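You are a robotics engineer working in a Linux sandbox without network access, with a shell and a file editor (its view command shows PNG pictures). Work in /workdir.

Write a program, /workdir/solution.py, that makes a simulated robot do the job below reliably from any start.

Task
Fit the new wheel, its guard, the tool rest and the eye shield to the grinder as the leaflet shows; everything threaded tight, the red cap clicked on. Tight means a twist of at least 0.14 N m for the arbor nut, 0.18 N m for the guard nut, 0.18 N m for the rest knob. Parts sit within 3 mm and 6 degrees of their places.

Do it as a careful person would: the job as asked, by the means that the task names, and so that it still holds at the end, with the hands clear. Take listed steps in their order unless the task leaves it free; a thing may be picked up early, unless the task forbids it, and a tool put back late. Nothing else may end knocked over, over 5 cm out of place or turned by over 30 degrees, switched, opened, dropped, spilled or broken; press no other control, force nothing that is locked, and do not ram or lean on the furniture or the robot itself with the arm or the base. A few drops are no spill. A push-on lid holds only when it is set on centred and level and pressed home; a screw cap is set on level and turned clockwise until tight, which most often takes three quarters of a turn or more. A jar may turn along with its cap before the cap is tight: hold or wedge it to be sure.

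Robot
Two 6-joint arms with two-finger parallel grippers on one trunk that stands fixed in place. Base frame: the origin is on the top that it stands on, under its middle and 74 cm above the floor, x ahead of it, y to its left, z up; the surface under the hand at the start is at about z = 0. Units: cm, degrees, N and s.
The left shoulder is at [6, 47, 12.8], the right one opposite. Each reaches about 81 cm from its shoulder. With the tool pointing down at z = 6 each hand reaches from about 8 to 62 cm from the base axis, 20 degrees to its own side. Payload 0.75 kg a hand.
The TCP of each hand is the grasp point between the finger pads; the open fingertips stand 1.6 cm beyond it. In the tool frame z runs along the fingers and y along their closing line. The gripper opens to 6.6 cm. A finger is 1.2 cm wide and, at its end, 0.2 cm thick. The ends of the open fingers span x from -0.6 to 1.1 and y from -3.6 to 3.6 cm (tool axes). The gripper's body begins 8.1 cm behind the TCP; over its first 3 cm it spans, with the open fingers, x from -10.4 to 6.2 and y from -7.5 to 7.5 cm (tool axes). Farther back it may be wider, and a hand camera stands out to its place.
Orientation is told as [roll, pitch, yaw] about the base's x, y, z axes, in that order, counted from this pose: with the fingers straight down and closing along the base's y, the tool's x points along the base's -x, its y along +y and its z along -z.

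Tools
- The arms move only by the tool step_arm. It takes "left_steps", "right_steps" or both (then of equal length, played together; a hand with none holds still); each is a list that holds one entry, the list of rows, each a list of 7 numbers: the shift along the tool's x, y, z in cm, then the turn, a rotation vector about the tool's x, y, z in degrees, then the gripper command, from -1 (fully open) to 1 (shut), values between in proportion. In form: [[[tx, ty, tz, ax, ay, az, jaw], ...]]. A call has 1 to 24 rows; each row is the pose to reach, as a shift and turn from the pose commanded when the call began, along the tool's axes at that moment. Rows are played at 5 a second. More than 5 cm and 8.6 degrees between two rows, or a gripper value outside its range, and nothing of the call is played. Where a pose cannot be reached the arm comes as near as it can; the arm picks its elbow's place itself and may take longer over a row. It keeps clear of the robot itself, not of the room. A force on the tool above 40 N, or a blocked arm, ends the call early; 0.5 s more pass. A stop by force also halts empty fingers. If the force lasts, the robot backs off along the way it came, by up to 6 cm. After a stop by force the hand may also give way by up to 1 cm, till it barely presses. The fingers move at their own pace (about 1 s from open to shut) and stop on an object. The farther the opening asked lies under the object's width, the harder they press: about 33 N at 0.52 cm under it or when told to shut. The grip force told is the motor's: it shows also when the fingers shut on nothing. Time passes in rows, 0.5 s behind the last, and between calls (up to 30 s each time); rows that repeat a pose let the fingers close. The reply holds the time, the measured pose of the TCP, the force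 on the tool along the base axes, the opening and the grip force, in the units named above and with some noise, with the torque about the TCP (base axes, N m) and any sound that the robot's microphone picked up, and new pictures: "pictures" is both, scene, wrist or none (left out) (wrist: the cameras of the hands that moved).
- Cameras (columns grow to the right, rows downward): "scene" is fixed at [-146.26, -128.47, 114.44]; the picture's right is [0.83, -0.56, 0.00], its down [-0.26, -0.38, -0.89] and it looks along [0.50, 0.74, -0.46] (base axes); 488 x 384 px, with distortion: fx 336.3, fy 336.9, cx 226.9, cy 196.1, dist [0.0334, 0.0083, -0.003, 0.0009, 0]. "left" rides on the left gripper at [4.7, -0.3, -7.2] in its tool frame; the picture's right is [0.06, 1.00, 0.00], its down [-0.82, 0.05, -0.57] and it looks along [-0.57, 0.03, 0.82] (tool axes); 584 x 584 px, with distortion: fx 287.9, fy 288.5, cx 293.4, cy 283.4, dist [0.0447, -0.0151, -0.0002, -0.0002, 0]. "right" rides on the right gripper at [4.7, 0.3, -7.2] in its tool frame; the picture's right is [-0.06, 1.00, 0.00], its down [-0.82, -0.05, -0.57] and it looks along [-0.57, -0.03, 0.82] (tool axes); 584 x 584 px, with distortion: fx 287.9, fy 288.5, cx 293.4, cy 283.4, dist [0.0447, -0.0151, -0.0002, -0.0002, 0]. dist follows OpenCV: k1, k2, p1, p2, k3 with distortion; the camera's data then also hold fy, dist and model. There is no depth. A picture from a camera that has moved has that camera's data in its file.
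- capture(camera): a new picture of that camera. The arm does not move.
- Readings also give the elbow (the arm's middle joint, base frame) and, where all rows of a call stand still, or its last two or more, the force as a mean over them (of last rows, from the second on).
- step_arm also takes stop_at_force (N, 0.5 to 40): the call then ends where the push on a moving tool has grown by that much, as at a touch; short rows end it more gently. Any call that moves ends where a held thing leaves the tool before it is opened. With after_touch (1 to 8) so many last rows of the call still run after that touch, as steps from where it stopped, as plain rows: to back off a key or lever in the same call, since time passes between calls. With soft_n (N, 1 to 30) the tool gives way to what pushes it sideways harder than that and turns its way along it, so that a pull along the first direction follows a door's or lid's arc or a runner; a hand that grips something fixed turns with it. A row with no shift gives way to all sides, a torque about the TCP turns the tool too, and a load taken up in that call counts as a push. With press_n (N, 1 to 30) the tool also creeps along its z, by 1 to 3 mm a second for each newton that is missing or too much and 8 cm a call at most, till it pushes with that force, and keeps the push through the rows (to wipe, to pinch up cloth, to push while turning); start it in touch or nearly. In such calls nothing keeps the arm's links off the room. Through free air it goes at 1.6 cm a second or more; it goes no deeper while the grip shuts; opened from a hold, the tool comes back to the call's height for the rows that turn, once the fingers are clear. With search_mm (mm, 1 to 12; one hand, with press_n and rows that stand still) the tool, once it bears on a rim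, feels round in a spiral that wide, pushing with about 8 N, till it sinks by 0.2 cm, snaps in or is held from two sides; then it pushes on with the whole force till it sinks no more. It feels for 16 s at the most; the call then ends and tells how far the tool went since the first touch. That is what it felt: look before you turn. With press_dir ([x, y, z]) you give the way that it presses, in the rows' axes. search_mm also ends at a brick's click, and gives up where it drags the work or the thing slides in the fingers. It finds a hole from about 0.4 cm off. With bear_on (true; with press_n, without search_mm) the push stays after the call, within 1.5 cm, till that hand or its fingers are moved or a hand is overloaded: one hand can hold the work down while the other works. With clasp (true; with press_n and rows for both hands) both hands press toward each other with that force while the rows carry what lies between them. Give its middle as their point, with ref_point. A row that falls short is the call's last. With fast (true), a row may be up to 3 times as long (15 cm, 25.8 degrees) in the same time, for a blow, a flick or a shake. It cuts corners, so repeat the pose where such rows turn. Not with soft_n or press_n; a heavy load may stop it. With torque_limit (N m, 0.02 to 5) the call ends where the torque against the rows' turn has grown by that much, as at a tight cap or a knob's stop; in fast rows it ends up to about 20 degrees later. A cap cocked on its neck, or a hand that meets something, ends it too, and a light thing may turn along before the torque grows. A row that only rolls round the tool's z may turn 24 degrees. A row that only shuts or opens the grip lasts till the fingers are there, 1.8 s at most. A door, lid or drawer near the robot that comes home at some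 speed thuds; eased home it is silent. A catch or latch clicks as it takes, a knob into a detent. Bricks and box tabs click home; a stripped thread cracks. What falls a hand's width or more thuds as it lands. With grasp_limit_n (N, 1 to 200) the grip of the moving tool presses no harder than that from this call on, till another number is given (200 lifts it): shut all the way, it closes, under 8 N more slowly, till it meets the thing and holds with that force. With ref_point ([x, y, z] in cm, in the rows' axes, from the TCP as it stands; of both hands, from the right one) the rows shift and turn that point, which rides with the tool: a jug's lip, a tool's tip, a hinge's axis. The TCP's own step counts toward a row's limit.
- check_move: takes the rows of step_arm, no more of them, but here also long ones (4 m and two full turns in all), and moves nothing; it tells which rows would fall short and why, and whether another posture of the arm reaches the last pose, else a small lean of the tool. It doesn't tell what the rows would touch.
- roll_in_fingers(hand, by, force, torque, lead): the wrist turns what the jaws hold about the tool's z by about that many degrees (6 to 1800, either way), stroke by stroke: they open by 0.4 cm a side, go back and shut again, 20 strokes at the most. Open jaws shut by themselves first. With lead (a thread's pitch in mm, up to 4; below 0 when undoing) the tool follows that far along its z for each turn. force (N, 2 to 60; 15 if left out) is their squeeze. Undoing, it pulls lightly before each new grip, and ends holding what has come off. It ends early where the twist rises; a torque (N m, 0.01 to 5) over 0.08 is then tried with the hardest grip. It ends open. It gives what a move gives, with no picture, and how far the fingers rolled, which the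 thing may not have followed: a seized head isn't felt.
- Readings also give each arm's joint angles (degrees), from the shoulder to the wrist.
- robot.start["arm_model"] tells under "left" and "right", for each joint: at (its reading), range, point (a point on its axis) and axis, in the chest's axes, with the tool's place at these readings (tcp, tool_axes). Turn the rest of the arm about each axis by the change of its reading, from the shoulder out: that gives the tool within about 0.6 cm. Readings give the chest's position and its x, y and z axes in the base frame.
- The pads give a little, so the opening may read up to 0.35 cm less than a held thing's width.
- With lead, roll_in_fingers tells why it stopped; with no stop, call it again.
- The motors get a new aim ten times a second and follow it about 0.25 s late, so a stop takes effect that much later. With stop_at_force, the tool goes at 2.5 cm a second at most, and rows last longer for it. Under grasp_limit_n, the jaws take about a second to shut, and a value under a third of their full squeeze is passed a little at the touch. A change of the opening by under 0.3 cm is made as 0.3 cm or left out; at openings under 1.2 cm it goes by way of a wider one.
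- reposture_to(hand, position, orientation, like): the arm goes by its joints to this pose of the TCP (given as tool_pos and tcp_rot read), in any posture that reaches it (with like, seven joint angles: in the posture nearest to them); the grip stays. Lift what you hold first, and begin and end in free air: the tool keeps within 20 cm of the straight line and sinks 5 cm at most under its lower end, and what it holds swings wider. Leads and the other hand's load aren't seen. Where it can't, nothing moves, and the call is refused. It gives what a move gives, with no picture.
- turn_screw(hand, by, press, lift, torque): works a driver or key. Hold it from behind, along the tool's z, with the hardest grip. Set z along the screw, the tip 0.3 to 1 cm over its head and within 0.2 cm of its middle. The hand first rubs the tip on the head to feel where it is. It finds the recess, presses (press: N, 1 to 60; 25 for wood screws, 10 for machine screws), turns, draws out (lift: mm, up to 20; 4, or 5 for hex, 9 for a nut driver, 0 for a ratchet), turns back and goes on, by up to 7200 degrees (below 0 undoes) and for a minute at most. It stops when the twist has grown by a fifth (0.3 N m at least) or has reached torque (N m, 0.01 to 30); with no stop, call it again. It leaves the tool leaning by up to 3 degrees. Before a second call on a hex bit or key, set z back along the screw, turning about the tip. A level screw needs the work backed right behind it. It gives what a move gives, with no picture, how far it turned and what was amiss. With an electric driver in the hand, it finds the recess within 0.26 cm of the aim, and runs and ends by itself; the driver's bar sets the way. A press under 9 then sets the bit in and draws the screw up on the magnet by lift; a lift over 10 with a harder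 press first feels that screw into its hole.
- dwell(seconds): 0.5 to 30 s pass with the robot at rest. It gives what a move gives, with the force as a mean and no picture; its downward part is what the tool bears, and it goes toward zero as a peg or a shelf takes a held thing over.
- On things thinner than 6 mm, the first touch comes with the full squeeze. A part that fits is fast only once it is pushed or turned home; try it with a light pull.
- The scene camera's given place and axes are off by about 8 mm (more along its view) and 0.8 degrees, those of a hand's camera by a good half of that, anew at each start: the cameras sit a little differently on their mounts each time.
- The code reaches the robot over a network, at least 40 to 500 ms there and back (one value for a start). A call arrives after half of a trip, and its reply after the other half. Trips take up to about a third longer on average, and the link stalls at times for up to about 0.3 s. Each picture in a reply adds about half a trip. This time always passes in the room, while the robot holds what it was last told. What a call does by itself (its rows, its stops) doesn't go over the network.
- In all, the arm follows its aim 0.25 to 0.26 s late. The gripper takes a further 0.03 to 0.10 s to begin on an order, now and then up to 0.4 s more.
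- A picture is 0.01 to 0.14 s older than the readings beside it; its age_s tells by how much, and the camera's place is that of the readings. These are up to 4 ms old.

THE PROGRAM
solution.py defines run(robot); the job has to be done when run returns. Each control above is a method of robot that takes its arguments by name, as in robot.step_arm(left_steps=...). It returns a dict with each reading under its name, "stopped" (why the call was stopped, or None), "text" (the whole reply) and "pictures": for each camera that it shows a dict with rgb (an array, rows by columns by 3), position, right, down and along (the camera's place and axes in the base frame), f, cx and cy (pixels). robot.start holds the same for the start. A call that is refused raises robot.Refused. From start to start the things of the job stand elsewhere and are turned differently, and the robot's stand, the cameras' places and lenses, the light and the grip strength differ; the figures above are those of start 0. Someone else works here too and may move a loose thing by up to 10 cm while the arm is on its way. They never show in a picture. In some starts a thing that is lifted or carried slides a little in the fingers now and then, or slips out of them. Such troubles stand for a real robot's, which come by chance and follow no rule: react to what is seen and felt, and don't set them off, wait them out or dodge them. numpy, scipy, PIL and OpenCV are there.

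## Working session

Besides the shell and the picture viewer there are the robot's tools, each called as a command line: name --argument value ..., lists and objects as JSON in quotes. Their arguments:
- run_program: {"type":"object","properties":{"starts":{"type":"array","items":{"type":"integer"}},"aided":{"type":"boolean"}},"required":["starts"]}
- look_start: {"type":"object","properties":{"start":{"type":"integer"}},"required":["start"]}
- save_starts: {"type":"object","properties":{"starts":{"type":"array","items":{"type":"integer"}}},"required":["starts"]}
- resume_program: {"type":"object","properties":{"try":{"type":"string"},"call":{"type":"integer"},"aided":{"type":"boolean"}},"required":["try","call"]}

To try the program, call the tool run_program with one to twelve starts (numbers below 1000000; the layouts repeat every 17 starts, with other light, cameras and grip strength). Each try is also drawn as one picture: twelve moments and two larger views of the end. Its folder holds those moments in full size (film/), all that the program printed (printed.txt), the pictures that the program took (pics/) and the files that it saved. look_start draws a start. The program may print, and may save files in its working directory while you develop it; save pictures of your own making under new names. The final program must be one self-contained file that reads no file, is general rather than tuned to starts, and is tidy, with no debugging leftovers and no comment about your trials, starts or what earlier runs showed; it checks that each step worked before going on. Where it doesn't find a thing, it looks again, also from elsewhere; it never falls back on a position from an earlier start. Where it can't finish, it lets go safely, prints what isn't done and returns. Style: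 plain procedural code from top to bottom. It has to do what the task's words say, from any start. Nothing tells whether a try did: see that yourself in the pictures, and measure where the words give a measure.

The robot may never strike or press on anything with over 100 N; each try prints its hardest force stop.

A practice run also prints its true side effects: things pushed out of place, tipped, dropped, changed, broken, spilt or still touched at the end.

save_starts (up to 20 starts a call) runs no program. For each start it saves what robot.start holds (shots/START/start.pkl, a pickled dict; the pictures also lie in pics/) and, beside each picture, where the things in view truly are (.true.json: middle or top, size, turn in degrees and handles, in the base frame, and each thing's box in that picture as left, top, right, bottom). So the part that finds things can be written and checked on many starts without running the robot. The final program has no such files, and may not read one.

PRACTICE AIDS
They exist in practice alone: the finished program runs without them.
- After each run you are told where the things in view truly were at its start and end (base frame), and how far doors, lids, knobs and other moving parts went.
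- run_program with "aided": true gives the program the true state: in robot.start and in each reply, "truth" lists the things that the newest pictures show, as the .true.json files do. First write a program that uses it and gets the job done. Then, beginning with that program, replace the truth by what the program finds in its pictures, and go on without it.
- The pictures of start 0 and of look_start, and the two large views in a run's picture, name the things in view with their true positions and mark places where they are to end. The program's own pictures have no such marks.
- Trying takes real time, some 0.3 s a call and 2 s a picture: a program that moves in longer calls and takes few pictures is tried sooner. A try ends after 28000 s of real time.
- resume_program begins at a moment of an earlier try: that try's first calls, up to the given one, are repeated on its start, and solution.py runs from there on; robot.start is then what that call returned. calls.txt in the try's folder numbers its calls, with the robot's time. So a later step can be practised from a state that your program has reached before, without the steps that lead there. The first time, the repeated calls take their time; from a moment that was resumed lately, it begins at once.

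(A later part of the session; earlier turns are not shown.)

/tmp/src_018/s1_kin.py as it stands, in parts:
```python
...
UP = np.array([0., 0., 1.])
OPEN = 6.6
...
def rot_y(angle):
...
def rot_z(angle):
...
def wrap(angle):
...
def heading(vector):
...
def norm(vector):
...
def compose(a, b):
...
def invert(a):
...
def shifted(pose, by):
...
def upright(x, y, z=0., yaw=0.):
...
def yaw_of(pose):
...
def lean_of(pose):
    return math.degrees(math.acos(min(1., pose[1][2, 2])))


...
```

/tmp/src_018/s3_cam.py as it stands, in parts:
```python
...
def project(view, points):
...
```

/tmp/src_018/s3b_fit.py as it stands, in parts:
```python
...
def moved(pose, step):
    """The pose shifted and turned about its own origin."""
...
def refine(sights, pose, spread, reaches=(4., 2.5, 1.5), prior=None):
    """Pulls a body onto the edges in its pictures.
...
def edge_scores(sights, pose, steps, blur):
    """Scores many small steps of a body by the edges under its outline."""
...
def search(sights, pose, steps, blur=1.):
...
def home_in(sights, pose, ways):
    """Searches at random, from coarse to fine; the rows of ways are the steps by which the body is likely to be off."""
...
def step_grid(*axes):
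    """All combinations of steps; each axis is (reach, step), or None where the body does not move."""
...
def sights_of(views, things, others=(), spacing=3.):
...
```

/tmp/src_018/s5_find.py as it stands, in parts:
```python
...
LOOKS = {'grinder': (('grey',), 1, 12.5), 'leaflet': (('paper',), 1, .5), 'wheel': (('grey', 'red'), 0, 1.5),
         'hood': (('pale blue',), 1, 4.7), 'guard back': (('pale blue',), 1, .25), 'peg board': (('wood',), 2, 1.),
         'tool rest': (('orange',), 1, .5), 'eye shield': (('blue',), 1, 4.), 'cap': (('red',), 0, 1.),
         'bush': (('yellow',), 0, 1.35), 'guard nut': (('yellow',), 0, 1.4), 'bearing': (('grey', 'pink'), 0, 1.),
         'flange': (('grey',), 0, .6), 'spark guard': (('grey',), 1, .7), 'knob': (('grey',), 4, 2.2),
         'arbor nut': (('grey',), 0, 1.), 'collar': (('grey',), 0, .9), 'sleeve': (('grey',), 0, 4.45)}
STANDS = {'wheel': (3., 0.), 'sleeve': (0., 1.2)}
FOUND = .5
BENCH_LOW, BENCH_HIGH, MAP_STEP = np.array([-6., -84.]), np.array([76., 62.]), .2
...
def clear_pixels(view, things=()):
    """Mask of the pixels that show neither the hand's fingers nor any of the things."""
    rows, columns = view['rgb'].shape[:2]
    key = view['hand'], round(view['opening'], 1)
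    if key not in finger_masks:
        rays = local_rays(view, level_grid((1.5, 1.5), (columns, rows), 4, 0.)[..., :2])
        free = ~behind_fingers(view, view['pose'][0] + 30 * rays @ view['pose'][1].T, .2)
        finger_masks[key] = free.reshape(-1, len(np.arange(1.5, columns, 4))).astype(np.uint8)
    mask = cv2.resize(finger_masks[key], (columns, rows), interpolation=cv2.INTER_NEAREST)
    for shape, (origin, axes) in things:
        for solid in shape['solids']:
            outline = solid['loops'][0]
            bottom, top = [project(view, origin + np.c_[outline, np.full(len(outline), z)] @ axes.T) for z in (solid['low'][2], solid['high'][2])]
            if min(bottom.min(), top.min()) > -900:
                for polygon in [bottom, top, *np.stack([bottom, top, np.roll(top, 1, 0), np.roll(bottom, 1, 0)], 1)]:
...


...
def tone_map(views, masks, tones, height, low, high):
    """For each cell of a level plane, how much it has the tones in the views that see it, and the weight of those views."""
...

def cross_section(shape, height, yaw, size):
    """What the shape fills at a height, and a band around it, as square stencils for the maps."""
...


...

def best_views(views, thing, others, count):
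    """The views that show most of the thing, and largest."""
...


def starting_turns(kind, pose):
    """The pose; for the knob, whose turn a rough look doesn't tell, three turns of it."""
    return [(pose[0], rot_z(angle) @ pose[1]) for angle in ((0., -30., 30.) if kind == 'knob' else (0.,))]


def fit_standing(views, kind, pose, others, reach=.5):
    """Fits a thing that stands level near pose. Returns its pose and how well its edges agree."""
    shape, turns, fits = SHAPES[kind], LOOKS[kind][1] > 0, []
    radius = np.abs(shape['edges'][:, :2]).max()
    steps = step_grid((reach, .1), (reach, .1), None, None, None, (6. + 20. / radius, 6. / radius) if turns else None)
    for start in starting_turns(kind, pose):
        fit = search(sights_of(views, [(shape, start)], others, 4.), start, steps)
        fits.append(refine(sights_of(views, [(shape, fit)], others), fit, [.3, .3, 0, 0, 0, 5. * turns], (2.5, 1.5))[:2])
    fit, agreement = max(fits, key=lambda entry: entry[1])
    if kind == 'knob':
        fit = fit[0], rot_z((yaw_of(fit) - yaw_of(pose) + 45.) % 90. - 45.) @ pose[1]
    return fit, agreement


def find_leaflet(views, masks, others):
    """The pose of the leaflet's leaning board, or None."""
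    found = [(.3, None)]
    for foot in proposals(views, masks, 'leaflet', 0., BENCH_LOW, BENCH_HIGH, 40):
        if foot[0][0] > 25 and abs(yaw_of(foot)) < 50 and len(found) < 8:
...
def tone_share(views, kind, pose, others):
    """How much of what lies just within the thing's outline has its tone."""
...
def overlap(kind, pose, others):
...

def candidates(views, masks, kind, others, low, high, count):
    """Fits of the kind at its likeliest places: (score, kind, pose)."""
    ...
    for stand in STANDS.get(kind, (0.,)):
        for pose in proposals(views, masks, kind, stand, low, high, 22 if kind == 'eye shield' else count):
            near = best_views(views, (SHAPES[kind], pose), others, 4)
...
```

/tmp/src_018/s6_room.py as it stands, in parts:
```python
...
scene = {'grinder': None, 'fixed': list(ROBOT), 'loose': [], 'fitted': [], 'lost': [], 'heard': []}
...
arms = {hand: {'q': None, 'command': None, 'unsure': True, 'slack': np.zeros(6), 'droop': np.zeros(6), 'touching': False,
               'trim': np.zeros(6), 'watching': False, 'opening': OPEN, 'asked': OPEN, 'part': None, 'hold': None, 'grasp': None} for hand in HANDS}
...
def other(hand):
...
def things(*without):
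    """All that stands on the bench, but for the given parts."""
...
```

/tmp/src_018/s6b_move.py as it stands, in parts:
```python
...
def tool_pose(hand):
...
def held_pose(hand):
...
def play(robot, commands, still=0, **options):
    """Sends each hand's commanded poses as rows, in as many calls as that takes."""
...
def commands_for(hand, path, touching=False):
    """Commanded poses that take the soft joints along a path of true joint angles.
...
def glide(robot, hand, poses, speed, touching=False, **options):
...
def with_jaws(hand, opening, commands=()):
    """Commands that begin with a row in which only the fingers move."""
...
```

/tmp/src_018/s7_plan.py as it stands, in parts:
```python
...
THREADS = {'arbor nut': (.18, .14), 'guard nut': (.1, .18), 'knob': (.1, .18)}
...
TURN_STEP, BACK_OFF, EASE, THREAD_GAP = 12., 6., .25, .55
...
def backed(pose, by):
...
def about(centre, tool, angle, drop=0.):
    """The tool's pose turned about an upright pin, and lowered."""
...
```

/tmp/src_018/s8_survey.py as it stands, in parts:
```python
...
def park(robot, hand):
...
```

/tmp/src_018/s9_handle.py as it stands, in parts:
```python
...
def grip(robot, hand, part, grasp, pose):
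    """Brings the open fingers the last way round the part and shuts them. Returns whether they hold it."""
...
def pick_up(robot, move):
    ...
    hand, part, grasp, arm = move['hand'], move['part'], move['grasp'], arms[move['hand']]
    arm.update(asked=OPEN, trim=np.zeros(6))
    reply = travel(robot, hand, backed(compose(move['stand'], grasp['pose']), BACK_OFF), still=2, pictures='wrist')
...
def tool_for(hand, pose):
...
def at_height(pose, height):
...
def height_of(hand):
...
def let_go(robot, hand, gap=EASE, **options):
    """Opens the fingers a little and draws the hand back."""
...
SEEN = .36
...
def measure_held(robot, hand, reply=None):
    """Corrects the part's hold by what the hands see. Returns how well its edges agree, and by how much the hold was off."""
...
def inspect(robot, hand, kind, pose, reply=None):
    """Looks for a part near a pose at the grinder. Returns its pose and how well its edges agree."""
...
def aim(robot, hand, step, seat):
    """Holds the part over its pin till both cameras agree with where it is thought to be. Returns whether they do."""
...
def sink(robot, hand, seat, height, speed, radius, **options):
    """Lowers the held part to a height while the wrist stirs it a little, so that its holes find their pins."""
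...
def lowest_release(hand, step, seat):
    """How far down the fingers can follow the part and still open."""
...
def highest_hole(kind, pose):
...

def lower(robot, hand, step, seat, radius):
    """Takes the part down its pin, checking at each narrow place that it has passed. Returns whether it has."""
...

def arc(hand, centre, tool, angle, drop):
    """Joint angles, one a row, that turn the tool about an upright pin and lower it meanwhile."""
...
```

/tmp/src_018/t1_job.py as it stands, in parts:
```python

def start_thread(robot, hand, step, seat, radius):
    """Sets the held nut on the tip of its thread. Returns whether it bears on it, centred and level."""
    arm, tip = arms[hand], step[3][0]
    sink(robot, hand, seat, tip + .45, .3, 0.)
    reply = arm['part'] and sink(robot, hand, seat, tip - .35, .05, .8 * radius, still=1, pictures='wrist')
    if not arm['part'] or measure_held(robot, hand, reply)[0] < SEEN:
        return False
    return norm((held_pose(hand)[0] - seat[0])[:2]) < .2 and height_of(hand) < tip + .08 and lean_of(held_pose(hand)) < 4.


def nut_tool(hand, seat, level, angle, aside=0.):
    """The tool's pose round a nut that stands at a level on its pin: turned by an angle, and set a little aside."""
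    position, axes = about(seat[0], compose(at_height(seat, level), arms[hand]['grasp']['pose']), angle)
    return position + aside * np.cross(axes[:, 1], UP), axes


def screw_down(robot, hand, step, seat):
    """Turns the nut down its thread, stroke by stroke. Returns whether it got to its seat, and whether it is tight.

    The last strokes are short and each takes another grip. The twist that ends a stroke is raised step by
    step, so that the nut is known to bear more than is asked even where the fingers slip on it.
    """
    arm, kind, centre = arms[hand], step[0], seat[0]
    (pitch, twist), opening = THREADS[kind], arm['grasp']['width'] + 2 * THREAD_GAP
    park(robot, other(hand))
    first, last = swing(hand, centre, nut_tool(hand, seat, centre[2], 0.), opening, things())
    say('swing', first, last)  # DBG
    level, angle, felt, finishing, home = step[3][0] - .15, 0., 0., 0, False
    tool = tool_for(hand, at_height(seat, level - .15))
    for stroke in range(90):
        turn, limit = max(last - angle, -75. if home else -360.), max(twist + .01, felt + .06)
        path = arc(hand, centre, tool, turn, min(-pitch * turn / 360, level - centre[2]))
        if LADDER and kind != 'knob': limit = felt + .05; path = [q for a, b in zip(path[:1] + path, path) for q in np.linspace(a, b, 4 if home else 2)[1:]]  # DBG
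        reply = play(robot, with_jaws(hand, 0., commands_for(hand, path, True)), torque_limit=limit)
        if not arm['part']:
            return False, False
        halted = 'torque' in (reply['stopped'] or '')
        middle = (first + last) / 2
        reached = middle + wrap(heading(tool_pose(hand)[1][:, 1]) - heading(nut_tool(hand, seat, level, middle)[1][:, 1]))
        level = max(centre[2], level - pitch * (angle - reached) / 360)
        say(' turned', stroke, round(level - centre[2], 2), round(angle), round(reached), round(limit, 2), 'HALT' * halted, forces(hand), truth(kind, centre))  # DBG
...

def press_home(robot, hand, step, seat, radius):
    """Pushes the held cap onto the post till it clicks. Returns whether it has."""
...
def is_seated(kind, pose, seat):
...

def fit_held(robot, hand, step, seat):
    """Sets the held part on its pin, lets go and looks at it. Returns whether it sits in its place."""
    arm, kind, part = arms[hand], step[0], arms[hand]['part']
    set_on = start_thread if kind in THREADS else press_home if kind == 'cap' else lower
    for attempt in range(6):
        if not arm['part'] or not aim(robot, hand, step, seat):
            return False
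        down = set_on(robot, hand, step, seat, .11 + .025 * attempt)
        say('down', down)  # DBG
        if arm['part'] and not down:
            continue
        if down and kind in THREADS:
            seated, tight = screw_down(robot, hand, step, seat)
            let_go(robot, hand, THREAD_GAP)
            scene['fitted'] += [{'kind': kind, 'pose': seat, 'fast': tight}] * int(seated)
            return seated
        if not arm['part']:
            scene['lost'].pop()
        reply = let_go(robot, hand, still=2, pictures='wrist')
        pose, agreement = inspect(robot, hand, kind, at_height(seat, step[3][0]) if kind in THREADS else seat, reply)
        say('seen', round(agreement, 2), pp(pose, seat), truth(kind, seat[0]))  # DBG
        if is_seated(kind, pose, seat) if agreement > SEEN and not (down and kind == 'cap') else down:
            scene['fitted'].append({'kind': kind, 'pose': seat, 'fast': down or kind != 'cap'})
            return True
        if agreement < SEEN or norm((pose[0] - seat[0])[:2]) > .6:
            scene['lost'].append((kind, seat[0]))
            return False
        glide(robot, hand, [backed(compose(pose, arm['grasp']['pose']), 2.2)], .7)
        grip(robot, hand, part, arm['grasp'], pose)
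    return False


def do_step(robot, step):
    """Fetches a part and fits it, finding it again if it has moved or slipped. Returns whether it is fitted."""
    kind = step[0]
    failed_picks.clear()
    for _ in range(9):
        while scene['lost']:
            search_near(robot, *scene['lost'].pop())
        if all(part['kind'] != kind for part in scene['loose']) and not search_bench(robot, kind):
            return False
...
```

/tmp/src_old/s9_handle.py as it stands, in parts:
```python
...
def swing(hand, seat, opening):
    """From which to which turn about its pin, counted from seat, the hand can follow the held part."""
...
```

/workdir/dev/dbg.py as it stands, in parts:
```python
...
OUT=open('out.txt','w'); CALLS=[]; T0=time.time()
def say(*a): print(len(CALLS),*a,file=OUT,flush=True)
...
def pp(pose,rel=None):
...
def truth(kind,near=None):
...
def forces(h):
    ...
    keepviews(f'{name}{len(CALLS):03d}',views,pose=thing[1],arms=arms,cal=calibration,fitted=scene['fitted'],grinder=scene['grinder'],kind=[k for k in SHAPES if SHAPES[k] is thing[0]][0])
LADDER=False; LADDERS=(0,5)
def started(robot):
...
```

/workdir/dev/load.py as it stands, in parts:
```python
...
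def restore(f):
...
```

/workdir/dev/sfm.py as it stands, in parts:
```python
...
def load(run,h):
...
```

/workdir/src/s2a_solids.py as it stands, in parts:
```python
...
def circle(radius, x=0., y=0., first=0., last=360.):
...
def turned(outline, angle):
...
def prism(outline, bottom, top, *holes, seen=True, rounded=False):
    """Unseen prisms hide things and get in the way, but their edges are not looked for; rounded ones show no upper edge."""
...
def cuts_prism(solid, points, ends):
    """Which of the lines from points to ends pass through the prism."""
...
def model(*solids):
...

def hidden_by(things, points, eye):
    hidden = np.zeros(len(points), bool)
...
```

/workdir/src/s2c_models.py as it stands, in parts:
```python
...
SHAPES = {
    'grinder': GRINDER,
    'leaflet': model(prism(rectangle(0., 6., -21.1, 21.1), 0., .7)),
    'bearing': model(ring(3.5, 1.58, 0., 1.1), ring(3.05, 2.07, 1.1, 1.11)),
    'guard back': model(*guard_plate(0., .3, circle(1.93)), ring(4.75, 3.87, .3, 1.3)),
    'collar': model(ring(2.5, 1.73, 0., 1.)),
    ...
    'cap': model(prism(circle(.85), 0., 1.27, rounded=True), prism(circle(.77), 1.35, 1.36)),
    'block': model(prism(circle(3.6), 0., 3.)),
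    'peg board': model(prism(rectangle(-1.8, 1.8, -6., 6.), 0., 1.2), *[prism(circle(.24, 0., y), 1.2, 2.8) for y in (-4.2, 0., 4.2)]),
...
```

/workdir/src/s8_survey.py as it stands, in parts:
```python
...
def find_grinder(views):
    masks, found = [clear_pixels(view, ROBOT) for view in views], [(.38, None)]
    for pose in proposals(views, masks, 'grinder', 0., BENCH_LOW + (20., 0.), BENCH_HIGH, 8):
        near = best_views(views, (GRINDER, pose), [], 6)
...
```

```bash
cd /workdir && python - <<'E'
import re,glob
import numpy as np
for s in range(12):
    out=[];kind=None;first=False
    for l in open(f'runs/018_start{s}/out.txt'):
        if '=====' in l: kind=l.split('=====')[1].strip().split(' ')[0:2]; kind=kind[0] if kind[1][0] in '0123456789-' else ' '.join(kind); 
        if ' picked ' in l: first=True
        if 'LOST' in l and first: out.append(kind+':OUT'); first=False
        if ' measured ' in l and first:
            first=False; v=np.array([float(x) for x in re.search(r'\[(.*?)\]',l).group(1).split()])
            if np.linalg.norm(v[:3])>.3 or np.linalg.norm(v[3:])>4: out.append(f'{kind}:{v[:3].round(1)}{v[3:].round(0)}'.replace('  ',' '))
            else: out.append('.')
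    print(s,' '.join(out))
E
grep -B3 -A1 LOST runs/018_start{3,8,11}/out.txt | grep -v -e near -e '^--' | sed -e "s/'//g" -e 's/  */ /g' | cut -c15-200 | head -30
```

```text
0 . . . . .
1 . . . . bush:[ 0.  0. -0.4][-0. -1. -0.] . flange:[ 0.3 -0. -0.1][-0. -2. -0.] .
2 . . . . . . . . . . . . . . . tool rest:[ 0.3 0. -0.4][ 0. -2. 0.] . spark guard:[0.1 0.2 0.1][ 1. 1. -4.] . .
3 . guard back:[-0. -0.2 -0.2][0. 1. 7.] . . . wheel:[ 0.1 -0. -0.5][ 1. -1. 0.] . . sleeve:[ 0.2 0.3 -0.1][ 0. -0. -0.] . . . . . guard nut:[ 0. -0.1 0. ][-6. -1. 0.] guard nut:[-0.2 0.6 -1.1][6. 1. 0.] . . spark guard:[ 0.2 0.2 -0. ][-1. -0. -5.] . . . . cap:[0.1 0.1 0.2][5. 3. 0.] . . .
4 . . .
5 . . . . . . . . . . . . . . . tool rest:[ 0.1 -0. -0.4][-1. -2. 0.] . . . .
6 bearing:[-0. -0. -0.3][-1. -1. -0.] . . . . . . arbor nut:[ 0.4 -0. -0.4][-0. -1. -0.] sleeve:[ 0.4 -0.4 -0.4][ 0. 0. -0.] sleeve:[ 0.1 0.3 -0.1][ 0. -0. -0.] . . guard nut:[ 0.4 -0. -0.3][ 0. -0. -0.] . . . . spark guard:[ 0.2 0.1 -0.2][ 1. 1. -4.] eye shield:[ 0.1 0.1 -0.3][1. 1. 1.] .
3/out.txt-43 close 0.5 0.64 [39.06 18.57 -0. ] l0.0 y-35 true [40.7, 17.5] z0.0 y-125 t0
3/out.txt-47 ! step_arm stopped in row 10 (left hand): the held thing left the tool; the commanded pose is now the measured one
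3/out.txt:47 LOST left [40.66 20.37 5.1 ] l0.4 y-35
3/out.txt-51 search guard back [40.66 20.37 5.1 ] 3 [([39.79 19.83 -0. ] l0.0 y-33, 0.77)]
3/out.txt-307 close 0.33 0.68 [ 42.55 -22.95 -0. ] l0.0 y3 true [44.9, -23.0] z0.0 y-89 t0
3/out.txt-311 ! step_arm stopped in row 10 (right hand): the held thing left the tool; the commanded pose is now the measured one
3/out.txt:311 LOST right [ 41.1 -24.97 5.02] l0.6 y2
3/out.txt-316 search hood [ 41.1 -24.97 5.02] 3 [([ 39.15 -23.97 -0. ] l0.0 y-3, 0.69)]
3/out.txt-339 close 0.69 0.86 [ 50.77 -36.99 -0. ] l0.0 y-72 true [51.1, -37.3] z0.0 y163 t0
3/out.txt-343 ! step_arm stopped in row 8 (right hand): the held thing left the tool; the commanded pose is now the measured one
3/out.txt:343 LOST right [ 50.17 -35.08 3.27] l0.1 y-72
3/out.txt-347 search guard nut [ 50.17 -35.08 3.27] 3 [([ 49.47 -36.28 -0. ] l0.0 y0, 0.56)]
3/out.txt-528 close 0.4 0.68 [ 49.04 -36.3 -0. ] l0.0 y-0 true [50.1, -36.4] z-0.8 y150 t44
3/out.txt-532 ! step_arm stopped in row 9 (right hand): the held thing left the tool; the commanded pose is now the measured one
3/out.txt:532 LOST right [ 48.49 -36.36 5.29] l0.3 y0
3/out.txt-536 search guard nut [ 48.49 -36.36 5.29] 3 []
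3/out.txt-607 ! step_arm {heard: thud}
3/out.txt-608 fits [0.09]
3/out.txt-608 nut 0.09 [ 0.01 -0. -0.08] rot [-0. 0. 0.]
3/out.txt:609 LOST right [36.17 -9.57 17.18] l6.7 y18
3/out.txt-613 search guard nut [36.17 -9.57 17.18] 3 []
8/out.txt-89 picked F [ 2. 11.1 -3.1] T [ 0.2 -0.03 0.04] w 4.28 g 33.0 [ 0.04 0. -0.02] rot [-0.2 0.3 -0.1]
8/out.txt-90 ! step_arm stopped in row 16 (right hand): the held thing left the tool; the commanded pose is now the measured one
8/out.txt:90 LOST right [40.43 -2.82 25.86] l0.6 y47
8/out.txt-96 search flange [40.43 -2.82 25.86] 3 []
11/out.txt-126 close 0.38 0.81 [33.46 31.67 3. ] l0.0 y-0 true [33.2, 31.6] z3.0 y-124 t0
11/out.txt-130 ! step_arm stopped in row 6 (left hand): the held thing left the tool; the commanded pose is now the measured one
11/out.txt:130 LOST left [32.18 31.56 5.92] l0.2 y-0
11/out.txt-134 search wheel [32.18 31.56 5.92] 3 []Traceback (most recent call last):
  File "<stdin>", line 10, in <module>
AttributeError: 'NoneType' object has no attribute 'group'
```

```bash
cd /workdir && python - <<'E'
p='src/t1_job.py'; s=open(p).read()
a=s.index('def start_thread'); b=s.index('def press_home')
s=s[:a]+'''def start_thread(robot, hand, step, seat, radius):
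    """Sets the held nut on the tip of its thread. Returns whether it bears on it, centred and level."""
    arm, tip = arms[hand], step[3][0]
    sink(robot, hand, seat, tip + .45, .3, 0.)
    reply = arm['part'] and sink(robot, hand, seat, tip - .35, .05, .8 * radius, still=1, pictures='wrist')
    if not arm['part'] or measure_held(robot, hand, reply)[0] < SEEN:
        return False
    highest = tip + (.2 if step[0] == 'arbor nut' else .08)
    return norm((held_pose(hand)[0] - seat[0])[:2]) < .2 and height_of(hand) < highest and lean_of(held_pose(hand)) < 4.


def nut_tool(hand, seat, level, angle, aside=0.):
    """The tool's pose round a nut that stands at a level on its pin: turned by an angle, and set a little aside."""
    position, axes = about(seat[0], compose(at_height(seat, level), arms[hand]['grasp']['pose']), angle)
    return position + aside * np.cross(axes[:, 1], UP), axes


def screw_down(robot, hand, step, seat):
    """Turns the nut down its thread, stroke by stroke, and lets go. Returns whether it got to its seat.

    The last strokes are short and each takes another grip. The twist that ends a stroke is raised step by
    step, so that the nut is known to bear more than is asked even where the fingers slip on it.
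    """
    arm, kind, centre, part = arms[hand], step[0], seat[0], arms[hand]['part']
    (pitch, twist), opening = THREADS[kind], arm['grasp']['width'] + 2 * THREAD_GAP
    park(robot, other(hand))
    first, last = swing(hand, centre, nut_tool(hand, seat, centre[2], 0.), opening, things())
    say('swing', first, last)  # DBG
    level, angle, felt, finishing, proving, unseen = step[3][0] - .15, 0., 0., 0, 0, 0
    tool = tool_for(hand, at_height(seat, level - .15))
    for stroke in range(90):
        turn, limit = max(last - angle, -40. if felt else -75. if finishing else -360.), max(twist + .01, felt + .06)
        path = arc(hand, centre, tool, turn, min(-pitch * turn / 360, level - centre[2]))
        reply = play(robot, with_jaws(hand, 0., commands_for(hand, path, True)), torque_limit=limit)
        halted, slipped = 'torque' in (reply['stopped'] or ''), not arm['part']
        if slipped:
            scene['lost'].pop()
        middle = (first + last) / 2
        reached = middle + wrap(heading(tool_pose(hand)[1][:, 1]) - heading(nut_tool(hand, seat, level, middle)[1][:, 1]))
        level = max(centre[2], level - pitch * (angle - reached) / 360)
        say(' turned', stroke, round(level - centre[2], 2), round(angle), round(reached), round(limit, 2), 'HALT' * halted, forces(hand), truth(kind, centre))  # DBG
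        angle = first - max(0., first - last - 75.) * (.38 * finishing % 1.)
        aside = (0., -.2, .2)[finishing % 3]
        looks = stroke % 4 == 0 or halted and not felt or slipped or unseen
        back = arc(hand, centre, nut_tool(hand, seat, level, reached, aside), angle - reached, 0.)
        reply = play(robot, with_jaws(hand, opening, commands_for(hand, back)), **({'still': 1, 'pictures': 'wrist'} if looks else {}))
        arm['part'] = part
        if looks:
            pose, agreement = inspect(robot, hand, kind, at_height(seat, level), reply)
            say(' nut', round(agreement, 2), pp(pose, seat))  # DBG
            level = np.clip(pose[0][2], centre[2], step[3][0]) if agreement > SEEN else level
            unseen = unseen + 1 if slipped and agreement < SEEN else 0
        tool = nut_tool(hand, seat, level, angle, aside)
        felt = limit if halted and level < centre[2] + .28 else felt
        finishing += felt > 0 or level < centre[2] + .05
        proving += felt > twist
        if felt > twist + .12 or proving > 7 or finishing >= 36 or unseen > 1:
            break
        if norm(tool_pose(hand)[0] - tool[0]) > .2:
            say('  mend', tool_pose(hand)[0] - tool[0])  # DBG
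            glide(robot, hand, [tool], .2)
    let_go(robot, hand, THREAD_GAP)
    if unseen > 1 and not felt:
        scene['lost'].append((kind, centre))
        return False
    scene['fitted'].append({'kind': kind, 'pose': seat, 'fast': felt > twist})
    return True


'''+s[b:]
a=s.index('def fit_held'); b=s.index('def do_step')
s=s[:a]+'''def fit_held(robot, hand, step, seat):
    """Sets the held part on its pin, lets go and looks at it. Returns whether it sits in its place.

    A part that sticks halfway down is let go now and then, as its own weight may seat it.
    """
    arm, kind, part = arms[hand], step[0], arms[hand]['part']
    set_on = start_thread if kind in THREADS else press_home if kind == 'cap' else lower
    for attempt in range(6):
        aimed = aim(robot, hand, step, seat)
        if arm['part'] and not aimed:
            break
        down = aimed and set_on(robot, hand, step, seat, .11 + .025 * attempt)
        say('down', down)  # DBG
        if arm['part'] and not down and (attempt % 3 < 2 or highest_hole(kind, held_pose(hand)) > step[3][0] - 1.):
            continue
        if down and kind in THREADS:
            return screw_down(robot, hand, step, seat)
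        if not arm['part']:
            scene['lost'].pop()
        reply = let_go(robot, hand, still=2, pictures='wrist')
        pose, agreement = inspect(robot, hand, kind, at_height(seat, step[3][0]) if kind in THREADS else seat, reply)
        say('seen', round(agreement, 2), pp(pose, seat), truth(kind, seat[0]))  # DBG
        if kind not in THREADS and (is_seated(kind, pose, seat) if agreement > SEEN and not (down and kind == 'cap') else down):
            scene['fitted'].append({'kind': kind, 'pose': seat, 'fast': down or kind != 'cap'})
            return True
        if agreement > SEEN and norm((pose[0] - seat[0])[:2]) < .6:
            glide(robot, hand, [backed(compose(pose, arm['grasp']['pose']), 2.2)], .7)
            if grip(robot, hand, part, arm['grasp'], pose) and kind in THREADS:
                return screw_down(robot, hand, step, seat)
            if arm['part']:
                continue
            let_go(robot, hand)
        scene['lost'].append((kind, seat[0]))
        return False
    if arm['part']:
        glide(robot, hand, [shifted(tool_pose(hand), max(step[3][0] + 2.5 - height_of(hand), .5) * UP)], .4)
    return False


'''+s[b:]
open(p,'w').write(s)

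p='src/s9_handle.py'; s=open(p).read()
a=s.index('def lower('); b=s.index('def arc(')
s=s[:a]+'''def pass_gate(robot, hand, step, seat, gate, floor, radius):
    """Stirs the part through a narrow place on its pin; further down, where the pin guides it, also with a harder push."""
    arm, kind, first = arms[hand], step[0], gate == step[3][0]
    if height_of(hand) > gate + .7:
        sink(robot, hand, seat, gate + .45, .3, 0.)
    for depth, through in ((.6, max(gate - .22, min(floor + .15, gate - .1))), (1.15, gate - .1))[:1 if first else 2]:
        reply = arm['part'] and sink(robot, hand, seat, max(gate, floor + .45) - depth, .05, radius, still=1, pictures='wrist')
        if arm['part'] and (first or LOOKS[kind][1] or height_of(hand) > gate - .4):
            measure_held(robot, hand, reply)
        if arm['part'] and highest_hole(kind, held_pose(hand)) < through:
            return True
    return False


def lower(robot, hand, step, seat, radius):
    """Takes the part down its pin, checking at each narrow place that it has passed. Returns whether it has."""
    arm, floor = arms[hand], lowest_release(hand, step, seat)
    say('  floor', floor - seat[0][2])  # DBG
    if not all(pass_gate(robot, hand, step, seat, gate, floor, radius) for gate in step[3]):
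        return False
    for _ in range(5):
        height = height_of(hand)
        if arm['part'] and height > floor + .08 and arm['force'][2] < 11.:
            sink(robot, hand, seat, max(height - 2.2, floor + .3) if height > floor + .7 else floor - .1, .22, .04)
    return arm['part'] is not None


'''+s[b:]
s=s.replace("arm.update(asked=OPEN, trim=np.zeros(6))","arm.update(asked=OPEN, trim=np.zeros(6), unsure=True)")
open(p,'w').write(s)
E
sed -i 's/^LADDER=False; LADDERS=(0,5)$//; /global LADDER/d; /LADDER=int/d' dev/dbg.py
python - <<'E'
import pickle
for s in (0,11):
    C=pickle.load(open(f'/workdir/runs/018_start{s}/calls.pkl','rb')); seen=[]
    for i,c in enumerate(C):
        for t in c[4].get('truth') or []:
            if t['name'] in('wheel block','new grinding wheel'):
                k=(t['name'],t['centre'],t['yaw'],t['tilt'])
                if k not in seen: seen.append(k); print(s,i,k)
E
python dev/v.py 360 9 018_start0/search127@24,22,2 018_start11/search134@31,31,2
```

```text
0 0 ('new grinding wheel', [25.9, 23.5, 3.8], -127.0, 0)
0 6 ('wheel block', [25.9, 23.5, 1.5], -127.0, 0)
0 121 ('new grinding wheel', [24.7, 21.6, 3.6], -139.0, 26)
0 121 ('wheel block', [26.0, 23.5, 1.5], -127.0, 0)
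0 123 ('new grinding wheel', [24.5, 21.4, 3.4], -141.0, 26)
11 0 ('new grinding wheel', [33.2, 31.6, 3.8], -124.0, 0)
11 0 ('wheel block', [33.2, 31.6, 1.5], -124.0, 0)
11 128 ('new grinding wheel', [33.3, 31.6, 3.8], -124.0, 0)
11 129 ('new grinding wheel', [30.7, 31.5, 2.3], -134.0, 15)
11 129 ('wheel block', [38.5, 32.4, 1.5], -110.0, 0)
```

View /tmp/m.png

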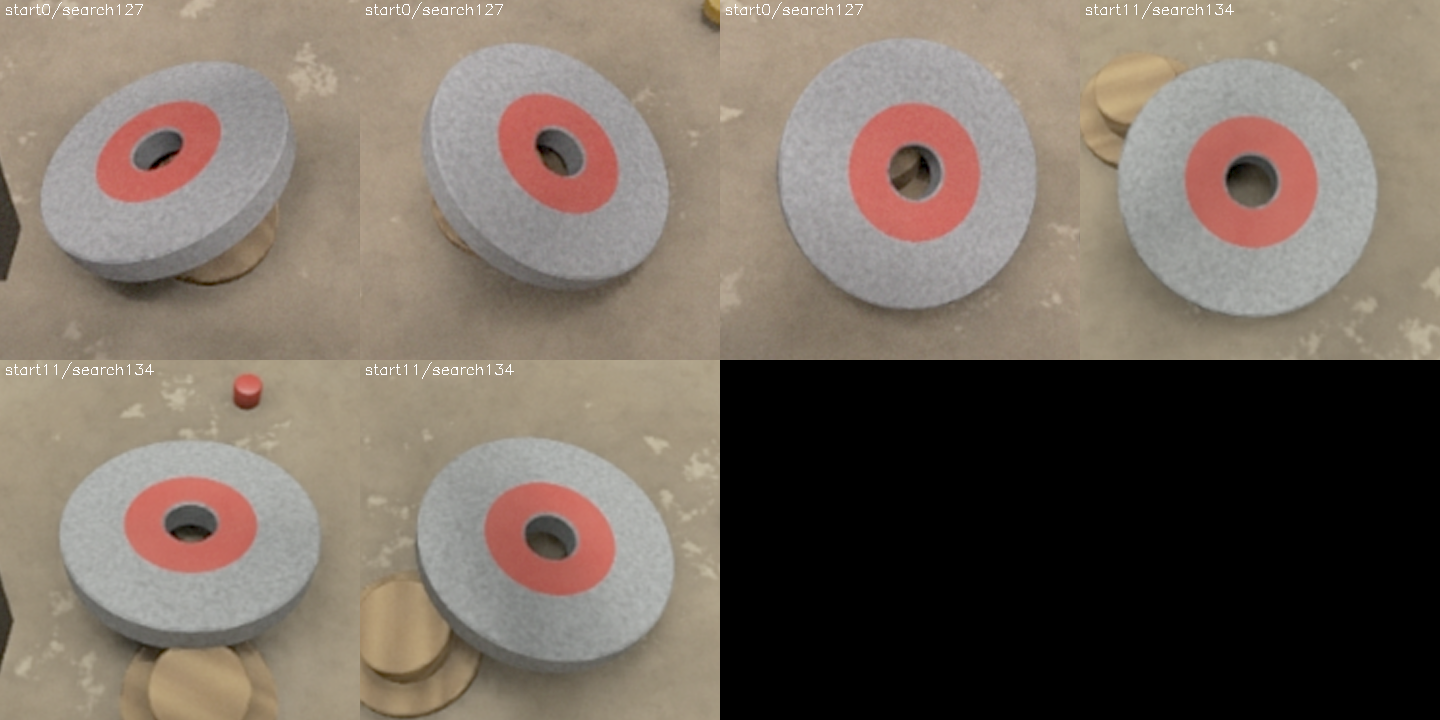

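```bash
cd /workdir && python - <<'E'
p='src/s2c_models.py'; s=open(p).read()
s=s.replace("'block': model(prism(circle(3.6), 0., 3.)),","'block': model(prism(circle(3.6), 0., .5), prism(circle(2.2), .5, 3.)),")
open(p,'w').write(s)

p='src/s2a_solids.py'; s=open(p).read()
s=s.replace('''def hidden_by(''','''def corners_of(*solids):
    return np.vstack([np.c_[solid['loops'][0], np.full(len(solid['loops'][0]), z)] for solid in solids for z in (solid['low'][2], solid['high'][2])])


def weight_centre(shape):
    if 'centre' not in shape:
        points = np.stack(np.meshgrid(*np.linspace(shape['low'], shape['high'], 81)[1::2].T), -1).reshape(-1, 3)
        shape['centre'] = points[np.any([cuts_prism(solid, points, points + 1e-4) for solid in shape['solids']], 0)].mean(0)
    return shape['centre']


def hidden_by(''')
open(p,'w').write(s)

p='src/s1_kin.py'; s=open(p).read()
s=s.replace("return math.degrees(math.acos(min(1., pose[1][2, 2])))","return math.degrees(math.acos(max(-1., min(1., pose[1][2, 2]))))")
open(p,'w').write(s)

p='src/s5_find.py'; s=open(p).read()
s=s.replace("""'sleeve': (('grey',), 0, 4.45)}
STANDS = {'wheel': (3., 0.), 'sleeve': (0., 1.2)}
FOUND = .5""","""'sleeve': (('grey',), 0, 4.45), 'block': (('wood',), 0, 2.9)}
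STANDS = {'wheel': (3., 0.), 'sleeve': (0., 1.2)}
WIDE = ('wheel', 'hood', 'guard back')
FOUND, LEVEL = .5, 8.""")
s=s.replace('''            outline = solid['loops'][0]
            bottom, top = [project(view, origin + np.c_[outline, np.full(len(outline), z)] @ axes.T) for z in (solid['low'][2], solid['high'][2])]
''','''            bottom, top = np.split(project(view, origin + corners_of(solid) @ axes.T), 2)
''')
a=s.index('def cross_section'); b=s.index('def best_views')
s=s[:a]+'''def footprint(kind, rest):
    """A height at which a part shows well when it rests in a pose, and the outlines (each with its holes) that it has there."""
    solids, height = SHAPES[kind]['solids'], LOOKS[kind][2]
    if lean_of(rest) < LEVEL:
        return rest[0][2] + height, [solid['loops'] for solid in solids if solid['low'][2] <= height <= solid['high'][2]]
    corners = [rest[0] + corners_of(solid) @ rest[1].T for solid in solids[:1 if kind == 'eye shield' else None]]
    return np.vstack(corners)[:, 2].mean() + .3, [[points[ConvexHull(points[:, :2]).vertices, :2]] for points in corners]


def stencils_of(outlines, yaw, size):
    """What the outlines fill, and a band around them, as square stencils for the maps."""
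    stencils = np.zeros((2, 8 * size + 4, 8 * size + 4), np.uint8)
    for loops in outlines:
        loops = [np.round(turned(loop, yaw) / MAP_STEP * 4 + 4 * size + 1.5).astype(np.int32) for loop in loops]
        cv2.fillPoly(stencils[0], loops, 255)
        cv2.fillPoly(stencils[1], loops[:1], 255)
    inside, whole = [cv2.resize(stencil, (2 * size + 1, 2 * size + 1), interpolation=cv2.INTER_AREA).astype(np.float32) for stencil in stencils]
    around = cv2.dilate(whole, cv2.getStructuringElement(cv2.MORPH_ELLIPSE, (9, 9))) - whole
    return inside / inside.sum(), around / around.sum()


def is_aslant(pose):
    return LEVEL < lean_of(pose) < 180. - LEVEL


def proposals(views, masks, kind, rest, low, high, count):
    """Poses in which the tone map looks like the kind, resting in some way; the likeliest first."""
    (tones, repeats, _), (height, outlines) = LOOKS[kind], footprint(kind, rest)
    size = math.ceil(max(np.linalg.norm(loops[0], axis=1).max() for loops in outlines) / MAP_STEP) + 5
    total, weight = tone_map(views, masks, tones, height, low, high)
    found, chosen = [], []
    for yaw in np.arange(0., 360., 20.) if is_aslant(rest) else np.arange(0., 360. / repeats, 10.) if 0 < repeats < 3 else (0.,):
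        within, without = [cv2.filter2D(total, -1, stencil, borderType=cv2.BORDER_CONSTANT)
                           / (cv2.filter2D(weight, -1, stencil, borderType=cv2.BORDER_CONSTANT) + .1) for stencil in stencils_of(outlines, yaw, size)]
        score = within - .8 * without
        rows, columns = np.nonzero((score >= cv2.dilate(score, np.ones((7, 7), np.uint8))) & (score > .12))
        found += [(score[row, column], *(low + MAP_STEP * np.array([column, row])), yaw) for row, column in zip(rows, columns)]
    for _, x, y, yaw in sorted(found, reverse=True):
        if len(chosen) < count and all(math.hypot(x - other[0], y - other[1]) > 1. or abs(wrap(yaw - other[2])) > 15 for other in chosen):
            chosen.append((x, y, yaw))
    return [compose(upright(x, y, 0., yaw), rest) for x, y, yaw in chosen]


'''+s[b:]
s=s.replace("proposals(views, masks, 'leaflet', 0., ","proposals(views, masks, 'leaflet', upright(0., 0.), ")
s=s.replace("proposals(views, masks, kind, stand, low, high, 22","proposals(views, masks, kind, upright(0., 0., stand), low, high, 22")
a=s.index('def starting_turns'); b=s.index('def find_leaflet')
s=s[:a]+'''def starting_turns(kind, pose):
    """The pose; for the knob, whose turn a rough look doesn't tell, three turns of it."""
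    return [(pose[0], pose[1] @ rot_z(angle)) for angle in ((0., -30., 30.) if kind == 'knob' else (0.,))]


def fit_standing(views, kind, pose, others, reach=.5):
    """Fits a thing that has only shifted and turned on the table since it was at pose. Returns its pose and how well its edges agree."""
    shape, turns, fits = SHAPES[kind], LOOKS[kind][1] > 0 or is_aslant(pose), []
    radius = np.abs(shape['edges'][:, :3 if is_aslant(pose) else 2]).max()
    steps = step_grid((reach, .1), (reach, .1), None, None, None, (6. + 20. / radius, 6. / radius) if turns else None)
    for start in starting_turns(kind, pose):
        fit = search(sights_of(views, [(shape, start)], others, 4.), start, steps)
        fits.append(refine(sights_of(views, [(shape, fit)], others), fit, [.3, .3, 0, 0, 0, 5. * turns], (2.5, 1.5))[:2])
    fit, agreement = max(fits, key=lambda entry: entry[1])
    if kind == 'knob':
        fit = fit[0], fit[1] @ rot_z(-90. * round(yaw_of(compose(invert(pose), fit)) / 90))
    return fit, agreement


'''+s[b:]
a=s.index('def candidates')
s=s[:a]+'''def doubt(views, kind, pose, others):
    return min(1., tone_share(views, kind, pose, others) / .3)


def candidates(views, masks, kind, others, low, high, count):
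    """Fits of the kind, standing upright, at its likeliest places: (score, kind, pose)."""
    found = []
    for stand in STANDS.get(kind, (0.,)):
        for pose in proposals(views, masks, kind, upright(0., 0., stand), low, high, 22 if kind == 'eye shield' else count):
            near = best_views(views, (SHAPES[kind], pose), others, 4)
            if near:
                pose, agreement = fit_standing(near, kind, pose, others)
                found.append((agreement * doubt(near, kind, pose, others) * (1 - .15 * (len(near) < min(2, len(views)))), kind, pose))
    return found


def find_parts(views, wanted, others):
    """Looks for the wanted kinds (one entry a piece) among the other things. Returns the parts that it found."""
    parts, others = [], list(others)
    for group in (WIDE, tuple(LOOKS)[5:]):
        masks = [clear_pixels(view, others) for view in views]
        found = [entry for kind in group if kind in wanted for entry in candidates(views, masks, kind, others, BENCH_LOW, BENCH_HIGH, wanted.count(kind) + 7)]
        for score, kind, pose in sorted(found, key=lambda entry: -entry[0]):
            if score > FOUND and sum(part['kind'] == kind for part in parts) < wanted.count(kind) and not overlap(kind, pose, others):
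                parts.append({'kind': kind, 'pose': pose})
                others.append((SHAPES[kind], pose))
                if kind == 'wheel' and pose[0][2] > 1:
                    parts.append({'kind': 'block', 'pose': upright(*pose[0][:2])})
                    others.append((SHAPES['block'], parts[-1]['pose']))
    return parts
'''
open(p,'w').write(s)
p='src/s8_survey.py'; s=open(p).read()
s=s.replace("proposals(views, masks, 'grinder', 0., ","proposals(views, masks, 'grinder', upright(0., 0.), ")
open(p,'w').write(s)
E
cat > src/s5b_fallen.py <<'E'


# ----------------------------------------------------------------------------- finding a part that has fallen

REVERSIBLE = ('bearing', 'collar', 'bush', 'wheel', 'arbor nut', 'sleeve')


def rests_of(kind):
    """The poses in which a part can lie on the table, its centre of weight over the origin."""
    shape, repeats = SHAPES[kind], LOOKS[kind][1]
    centre, faces, rests, downs = weight_centre(shape), ConvexHull(corners_of(*shape['solids'])).equations, [], []
    heights = -(faces[:, :3] @ centre + faces[:, 3])
    for index in np.argsort(heights):
        down, height = faces[index, :3], heights[index]
        same = any(abs(down[2] - before[2]) < .1 if repeats != 1 else down @ before > .96 for before in downs)
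        if (faces[:, :3] @ (centre + height * down) + faces[:, 3]).max() < .003 and not same and not (kind in REVERSIBLE and down[2] > .9):
            downs.append(down)
            axes = rot_y(math.degrees(math.acos(np.clip(-down[2], -1, 1)))) @ rot_z(-heading(down))
            rests.append((height * UP - axes @ centre, axes))
    return rests


def ways_about(kind, pose, shift, rise, lean, turn):
    """The steps by which a part that lies somewhere may be off, turning about its centre of weight."""
    lever = -pose[1] @ weight_centre(SHAPES[kind])
    return np.vstack([np.diag([shift, shift, rise, 0., 0., 0.])[:3], [np.r_[np.radians(np.cross(axis, lever)), axis] for axis in np.diag([lean, lean, turn])]])


def fit_lying(views, kind, pose, others):
    """Fits a part that may lean a little otherwise than at pose, a wide one also much otherwise. Returns its score and pose."""
    shape, turn = SHAPES[kind], 8. * (LOOKS[kind][1] > 0 or is_aslant(pose))
    for size in (1., .6, .25) if kind in WIDE else (.5,):
        ways = ways_about(kind, pose, .6 * size, (1. if kind in WIDE else .2) * size, 10. * size, turn)
        pose = home_in(sights_of(views, [(shape, pose)], others, 5. if kind in WIDE else 2.5), pose, ways)
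    pose, agreement, _ = refine(sights_of(views, [(shape, pose)], others, 2.), pose, ways, (2.5, 1.5))
    sunk = max(0., -.3 - (pose[0] + corners_of(*shape['solids']) @ pose[1].T)[:, 2].min())
    return agreement * doubt(views, kind, pose, others) - sunk, pose


def find_fallen(views, kind, others, low, high):
    """Fits of a part that may lie in any way, the best first: (score, pose). Standing upright is taken as likeliest."""
    shape, masks, starts = SHAPES[kind], [clear_pixels(view, others) for view in views], []
    found = [(score, pose) for score, _, pose in candidates(views, masks, kind, others, low, high, 8)]
    for rest in rests_of(kind) + [upright(0., 0., 1.5)] * (kind in WIDE):
        steps, rough = step_grid((1., .2), (1., .2), None, None, None, (7., 7.) if LOOKS[kind][1] or is_aslant(rest) else None), []
        for pose in proposals(views, masks, kind, rest, low, high, 60 if is_aslant(rest) else 8):
            for start in starting_turns(kind, pose)[:1 if is_aslant(rest) else None]:
                scores = edge_scores(sights_of(views, [(shape, start)], others, 4.), start, steps, 1.5)
                rough.append((scores.max(), moved(start, steps[scores.argmax()])))
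        starts += [pose for _, pose in sorted(rough, key=lambda entry: -entry[0])[:6 if is_aslant(rest) else 3]]
    for start in starts:
        near = best_views(views, (shape, start), others, 4)
        if len(near) > 1:
            score, pose = fit_lying(near, kind, start, others)
            if kind in WIDE or lean_of(pose) > LEVEL:
                found.append((score - .04, pose))
    return sorted((entry for entry in found if not overlap(kind, entry[1], others)), key=lambda entry: -entry[0])
E
cat > /tmp/t6.py <<'E'
exec(open('/workdir/dev/load.py').read())
for k in list(LOOKS)[2:]:
    print(k,weight_centre(SHAPES[k]),[(round(lean_of(r)),round(heading(r[1][2])),round((r[0]+r[1]@weight_centre(SHAPES[k]))[2],1)) for r in rests_of(k)])
for run,f,st,kind,at in [('0','search127','after4','wheel',(24,23)),('11','search134','after4','wheel',(32,31)),('3','search347','after11','guard nut',(50,-35)),('3','search536','after13','guard nut',(48,-36)),('3','search554','after13','guard nut',(50,-37)),('7','search608','after13','guard nut',(15,7)),('7','search454','after13','guard nut',(39,-34)),('5','search544','after13','guard nut',(40,14)),('3','search316','after10','hood',(41,-25)),('2','search48','after0','guard back',(35,25)),('5','search749','after17','eye shield',(24,43)),('5','search154','after5','flange',(34,18))]:
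    restore(f'/workdir/runs/018_start{run}/{st}.pkl'); V=pickle.load(open(f'/workdir/runs/018_start{run}/{f}.pkl','rb'))['views']; at=np.array(at,float)
    scene['loose']=[p for p in scene['loose'] if not(p['kind'] in(kind,'block') and norm(p['pose'][0][:2]-at)<8)]
    t=time.time(); F=find_fallen(V,kind,things(),at-18,at+18)
    print(run,f,kind,round(time.time()-t,1),[(round(s,2),pp(p)) for s,p in F[:3]])
    if kind=='wheel': F=find_fallen(V,'block',things()+[(SHAPES[kind],F[0][1])],at-18,at+18); print('  block',[(round(s,2),pp(p)) for s,p in F[:3]])
E
python /tmp/t6.py
```

```text
wheel [0.   0.   0.81] [(0, 0, np.float64(0.8)), (90, 53, np.float64(6.2))]
hood [ 1.31 -0.09  3.68] [(180, 180, np.float64(2.4)), (0, 0, np.float64(3.7)), (90, 138, np.float64(6.1)), (90, -138, np.float64(6.2)), (90, -4, np.float64(6.4)), (67, 167, np.float64(6.8)), (68, -165, np.float64(6.8))]
guard back [ 1.03 -0.09  0.23] [(0, 0, np.float64(0.2)), (180, 180, np.float64(1.1)), (90, -4, np.float64(6.1)), (90, 138, np.float64(6.3)), (90, -138, np.float64(6.4)), (90, -59, np.float64(9.8))]
peg board [-0.   -0.    0.62] [(0, 0, np.float64(0.6)), (134, 180, np.float64(1.7)), (90, 0, np.float64(1.8)), (180, 0, np.float64(2.2))]
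tool rest [0.37 2.59 1.51] [(0, 0, np.float64(1.5)), (90, -90, np.float64(1.6)), (90, 0, np.float64(1.8)), (139, 90, np.float64(2.0)), (90, 164, np.float64(2.1))]
eye shield [-1.4  -1.15  2.45] [(90, -41, np.float64(0.9)), (90, 122, np.float64(0.9)), (180, 180, np.float64(2.3)), (4, 0, np.float64(2.4)), (90, 40, np.float64(5.3))]
cap [-0.   -0.    0.63] [(0, 0, np.float64(0.6)), (180, 0, np.float64(0.7)), (90, 141, np.float64(0.8)), (131, 96, np.float64(1.1))]
bush [-0.   -0.    0.76] [(0, 0, np.float64(0.7)), (90, 107, np.float64(1.2))]
guard nut [-0.   -0.    1.05] [(180, 0, np.float64(0.5)), (0, 0, np.float64(1.1)), (49, -27, np.float64(1.2)), (90, -141, np.float64(1.3))]
bearing [-0.    0.    0.56] [(0, 0, np.float64(0.6)), (90, -73, np.float64(1.7))]
flange [-0.    0.    0.34] [(0, 0, np.float64(0.3)), (180, 0, np.float64(0.5)), (90, -174, np.float64(2.2))]
spark guard [ 0.89 -0.89  0.97] [(91, -155, np.float64(0.9)), (91, 65, np.float64(0.9)), (0, 0, np.float64(1.0)), (121, -90, np.float64(1.6)), (121, 0, np.float64(1.6)), (131, -45, np.float64(2.0)), (90, 135, np.float64(2.2))]
knob [-0.    0.    1.35] [(180, 180, np.float64(1.1)), (77, -135, np.float64(1.2)), (70, -14, np.float64(1.3)), (0, 0, np.float64(1.4)), (129, 135, np.float64(1.6))]
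arbor nut [-0.   0.   0.6] [(0, 0, np.float64(0.6)), (90, -51, np.float64(1.5))]
collar [0.  0.  0.5] [(0, 0, np.float64(0.5)), (90, -51, np.float64(1.2))]
sleeve [-0.   -0.    2.25] [(90, 171, np.float64(0.6)), (0, 0, np.float64(2.3))]
block [-0.    0.    1.22] [(0, 0, np.float64(1.2)), (180, 0, np.float64(1.8)), (119, -39, np.float64(2.8))]
0 search127 wheel 6.1 [(0.65, '[24.01 21.69  2.64] l26.7 y-3'), (0.65, '[24.   21.69  2.64] l26.7 y-3'), (0.65, '[24.01 21.69  2.64] l26.7 y-4')]
  block [(0.1, '[27.26 23.96 -0.  ] l0.0 y0')]
11 search134 wheel 7.5 [(0.74, '[31.12 31.66  1.5 ] l14.4 y0'), (0.74, '[31.12 31.66  1.5 ] l14.4 y0'), (0.36, '[30.49 31.41  1.21] l10.7 y-0')]
  block [(0.62, '[38.65 32.54 -0.  ] l0.0 y-0'), (0.28, '[39.47 33.5   3.33] l128.2 y174'), (0.25, '[38.74 33.06 -0.  ] l0.0 y0')]
3 search347 guard nut 2.1 [(0.7, '[ 50.35 -36.28   0.32] l45.2 y36'), (0.69, '[ 50.32 -36.24   0.32] l44.0 y50'), (0.69, '[ 50.32 -36.33   0.28] l43.3 y28')]
3 search536 guard nut 2.0 [(0.69, '[ 49.87 -36.95   0.34] l45.2 y143'), (0.68, '[ 49.85 -36.95   0.36] l45.4 y157'), (0.51, '[ 49.7  -36.59   1.1 ] l87.1 y-148')]
3 search554 guard nut 1.3 [(0.71, '[ 49.88 -36.96   0.32] l45.2 y140'), (0.71, '[ 49.87 -36.96   0.33] l45.2 y166'), (0.7, '[ 49.86 -36.95   0.34] l45.3 y154')]Traceback (most recent call last):
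  File "/tmp/t6.py", line 5, in <module>
    restore(f'/workdir/runs/018_start{run}/{st}.pkl'); V=pickle.load(open(f'/workdir/runs/018_start{run}/{f}.pkl','rb'))['views']; at=np.array(at,float)
    ~~~~~~~^^^^^^^^^^^^^^^^^^^^^^^^^^^^^^^^^^^^^^^^^^
  File "<string>", line 92, in restore
FileNotFoundError: [Errno 2] No such file or directory: '/workdir/runs/018_start7/after13.pkl'
```

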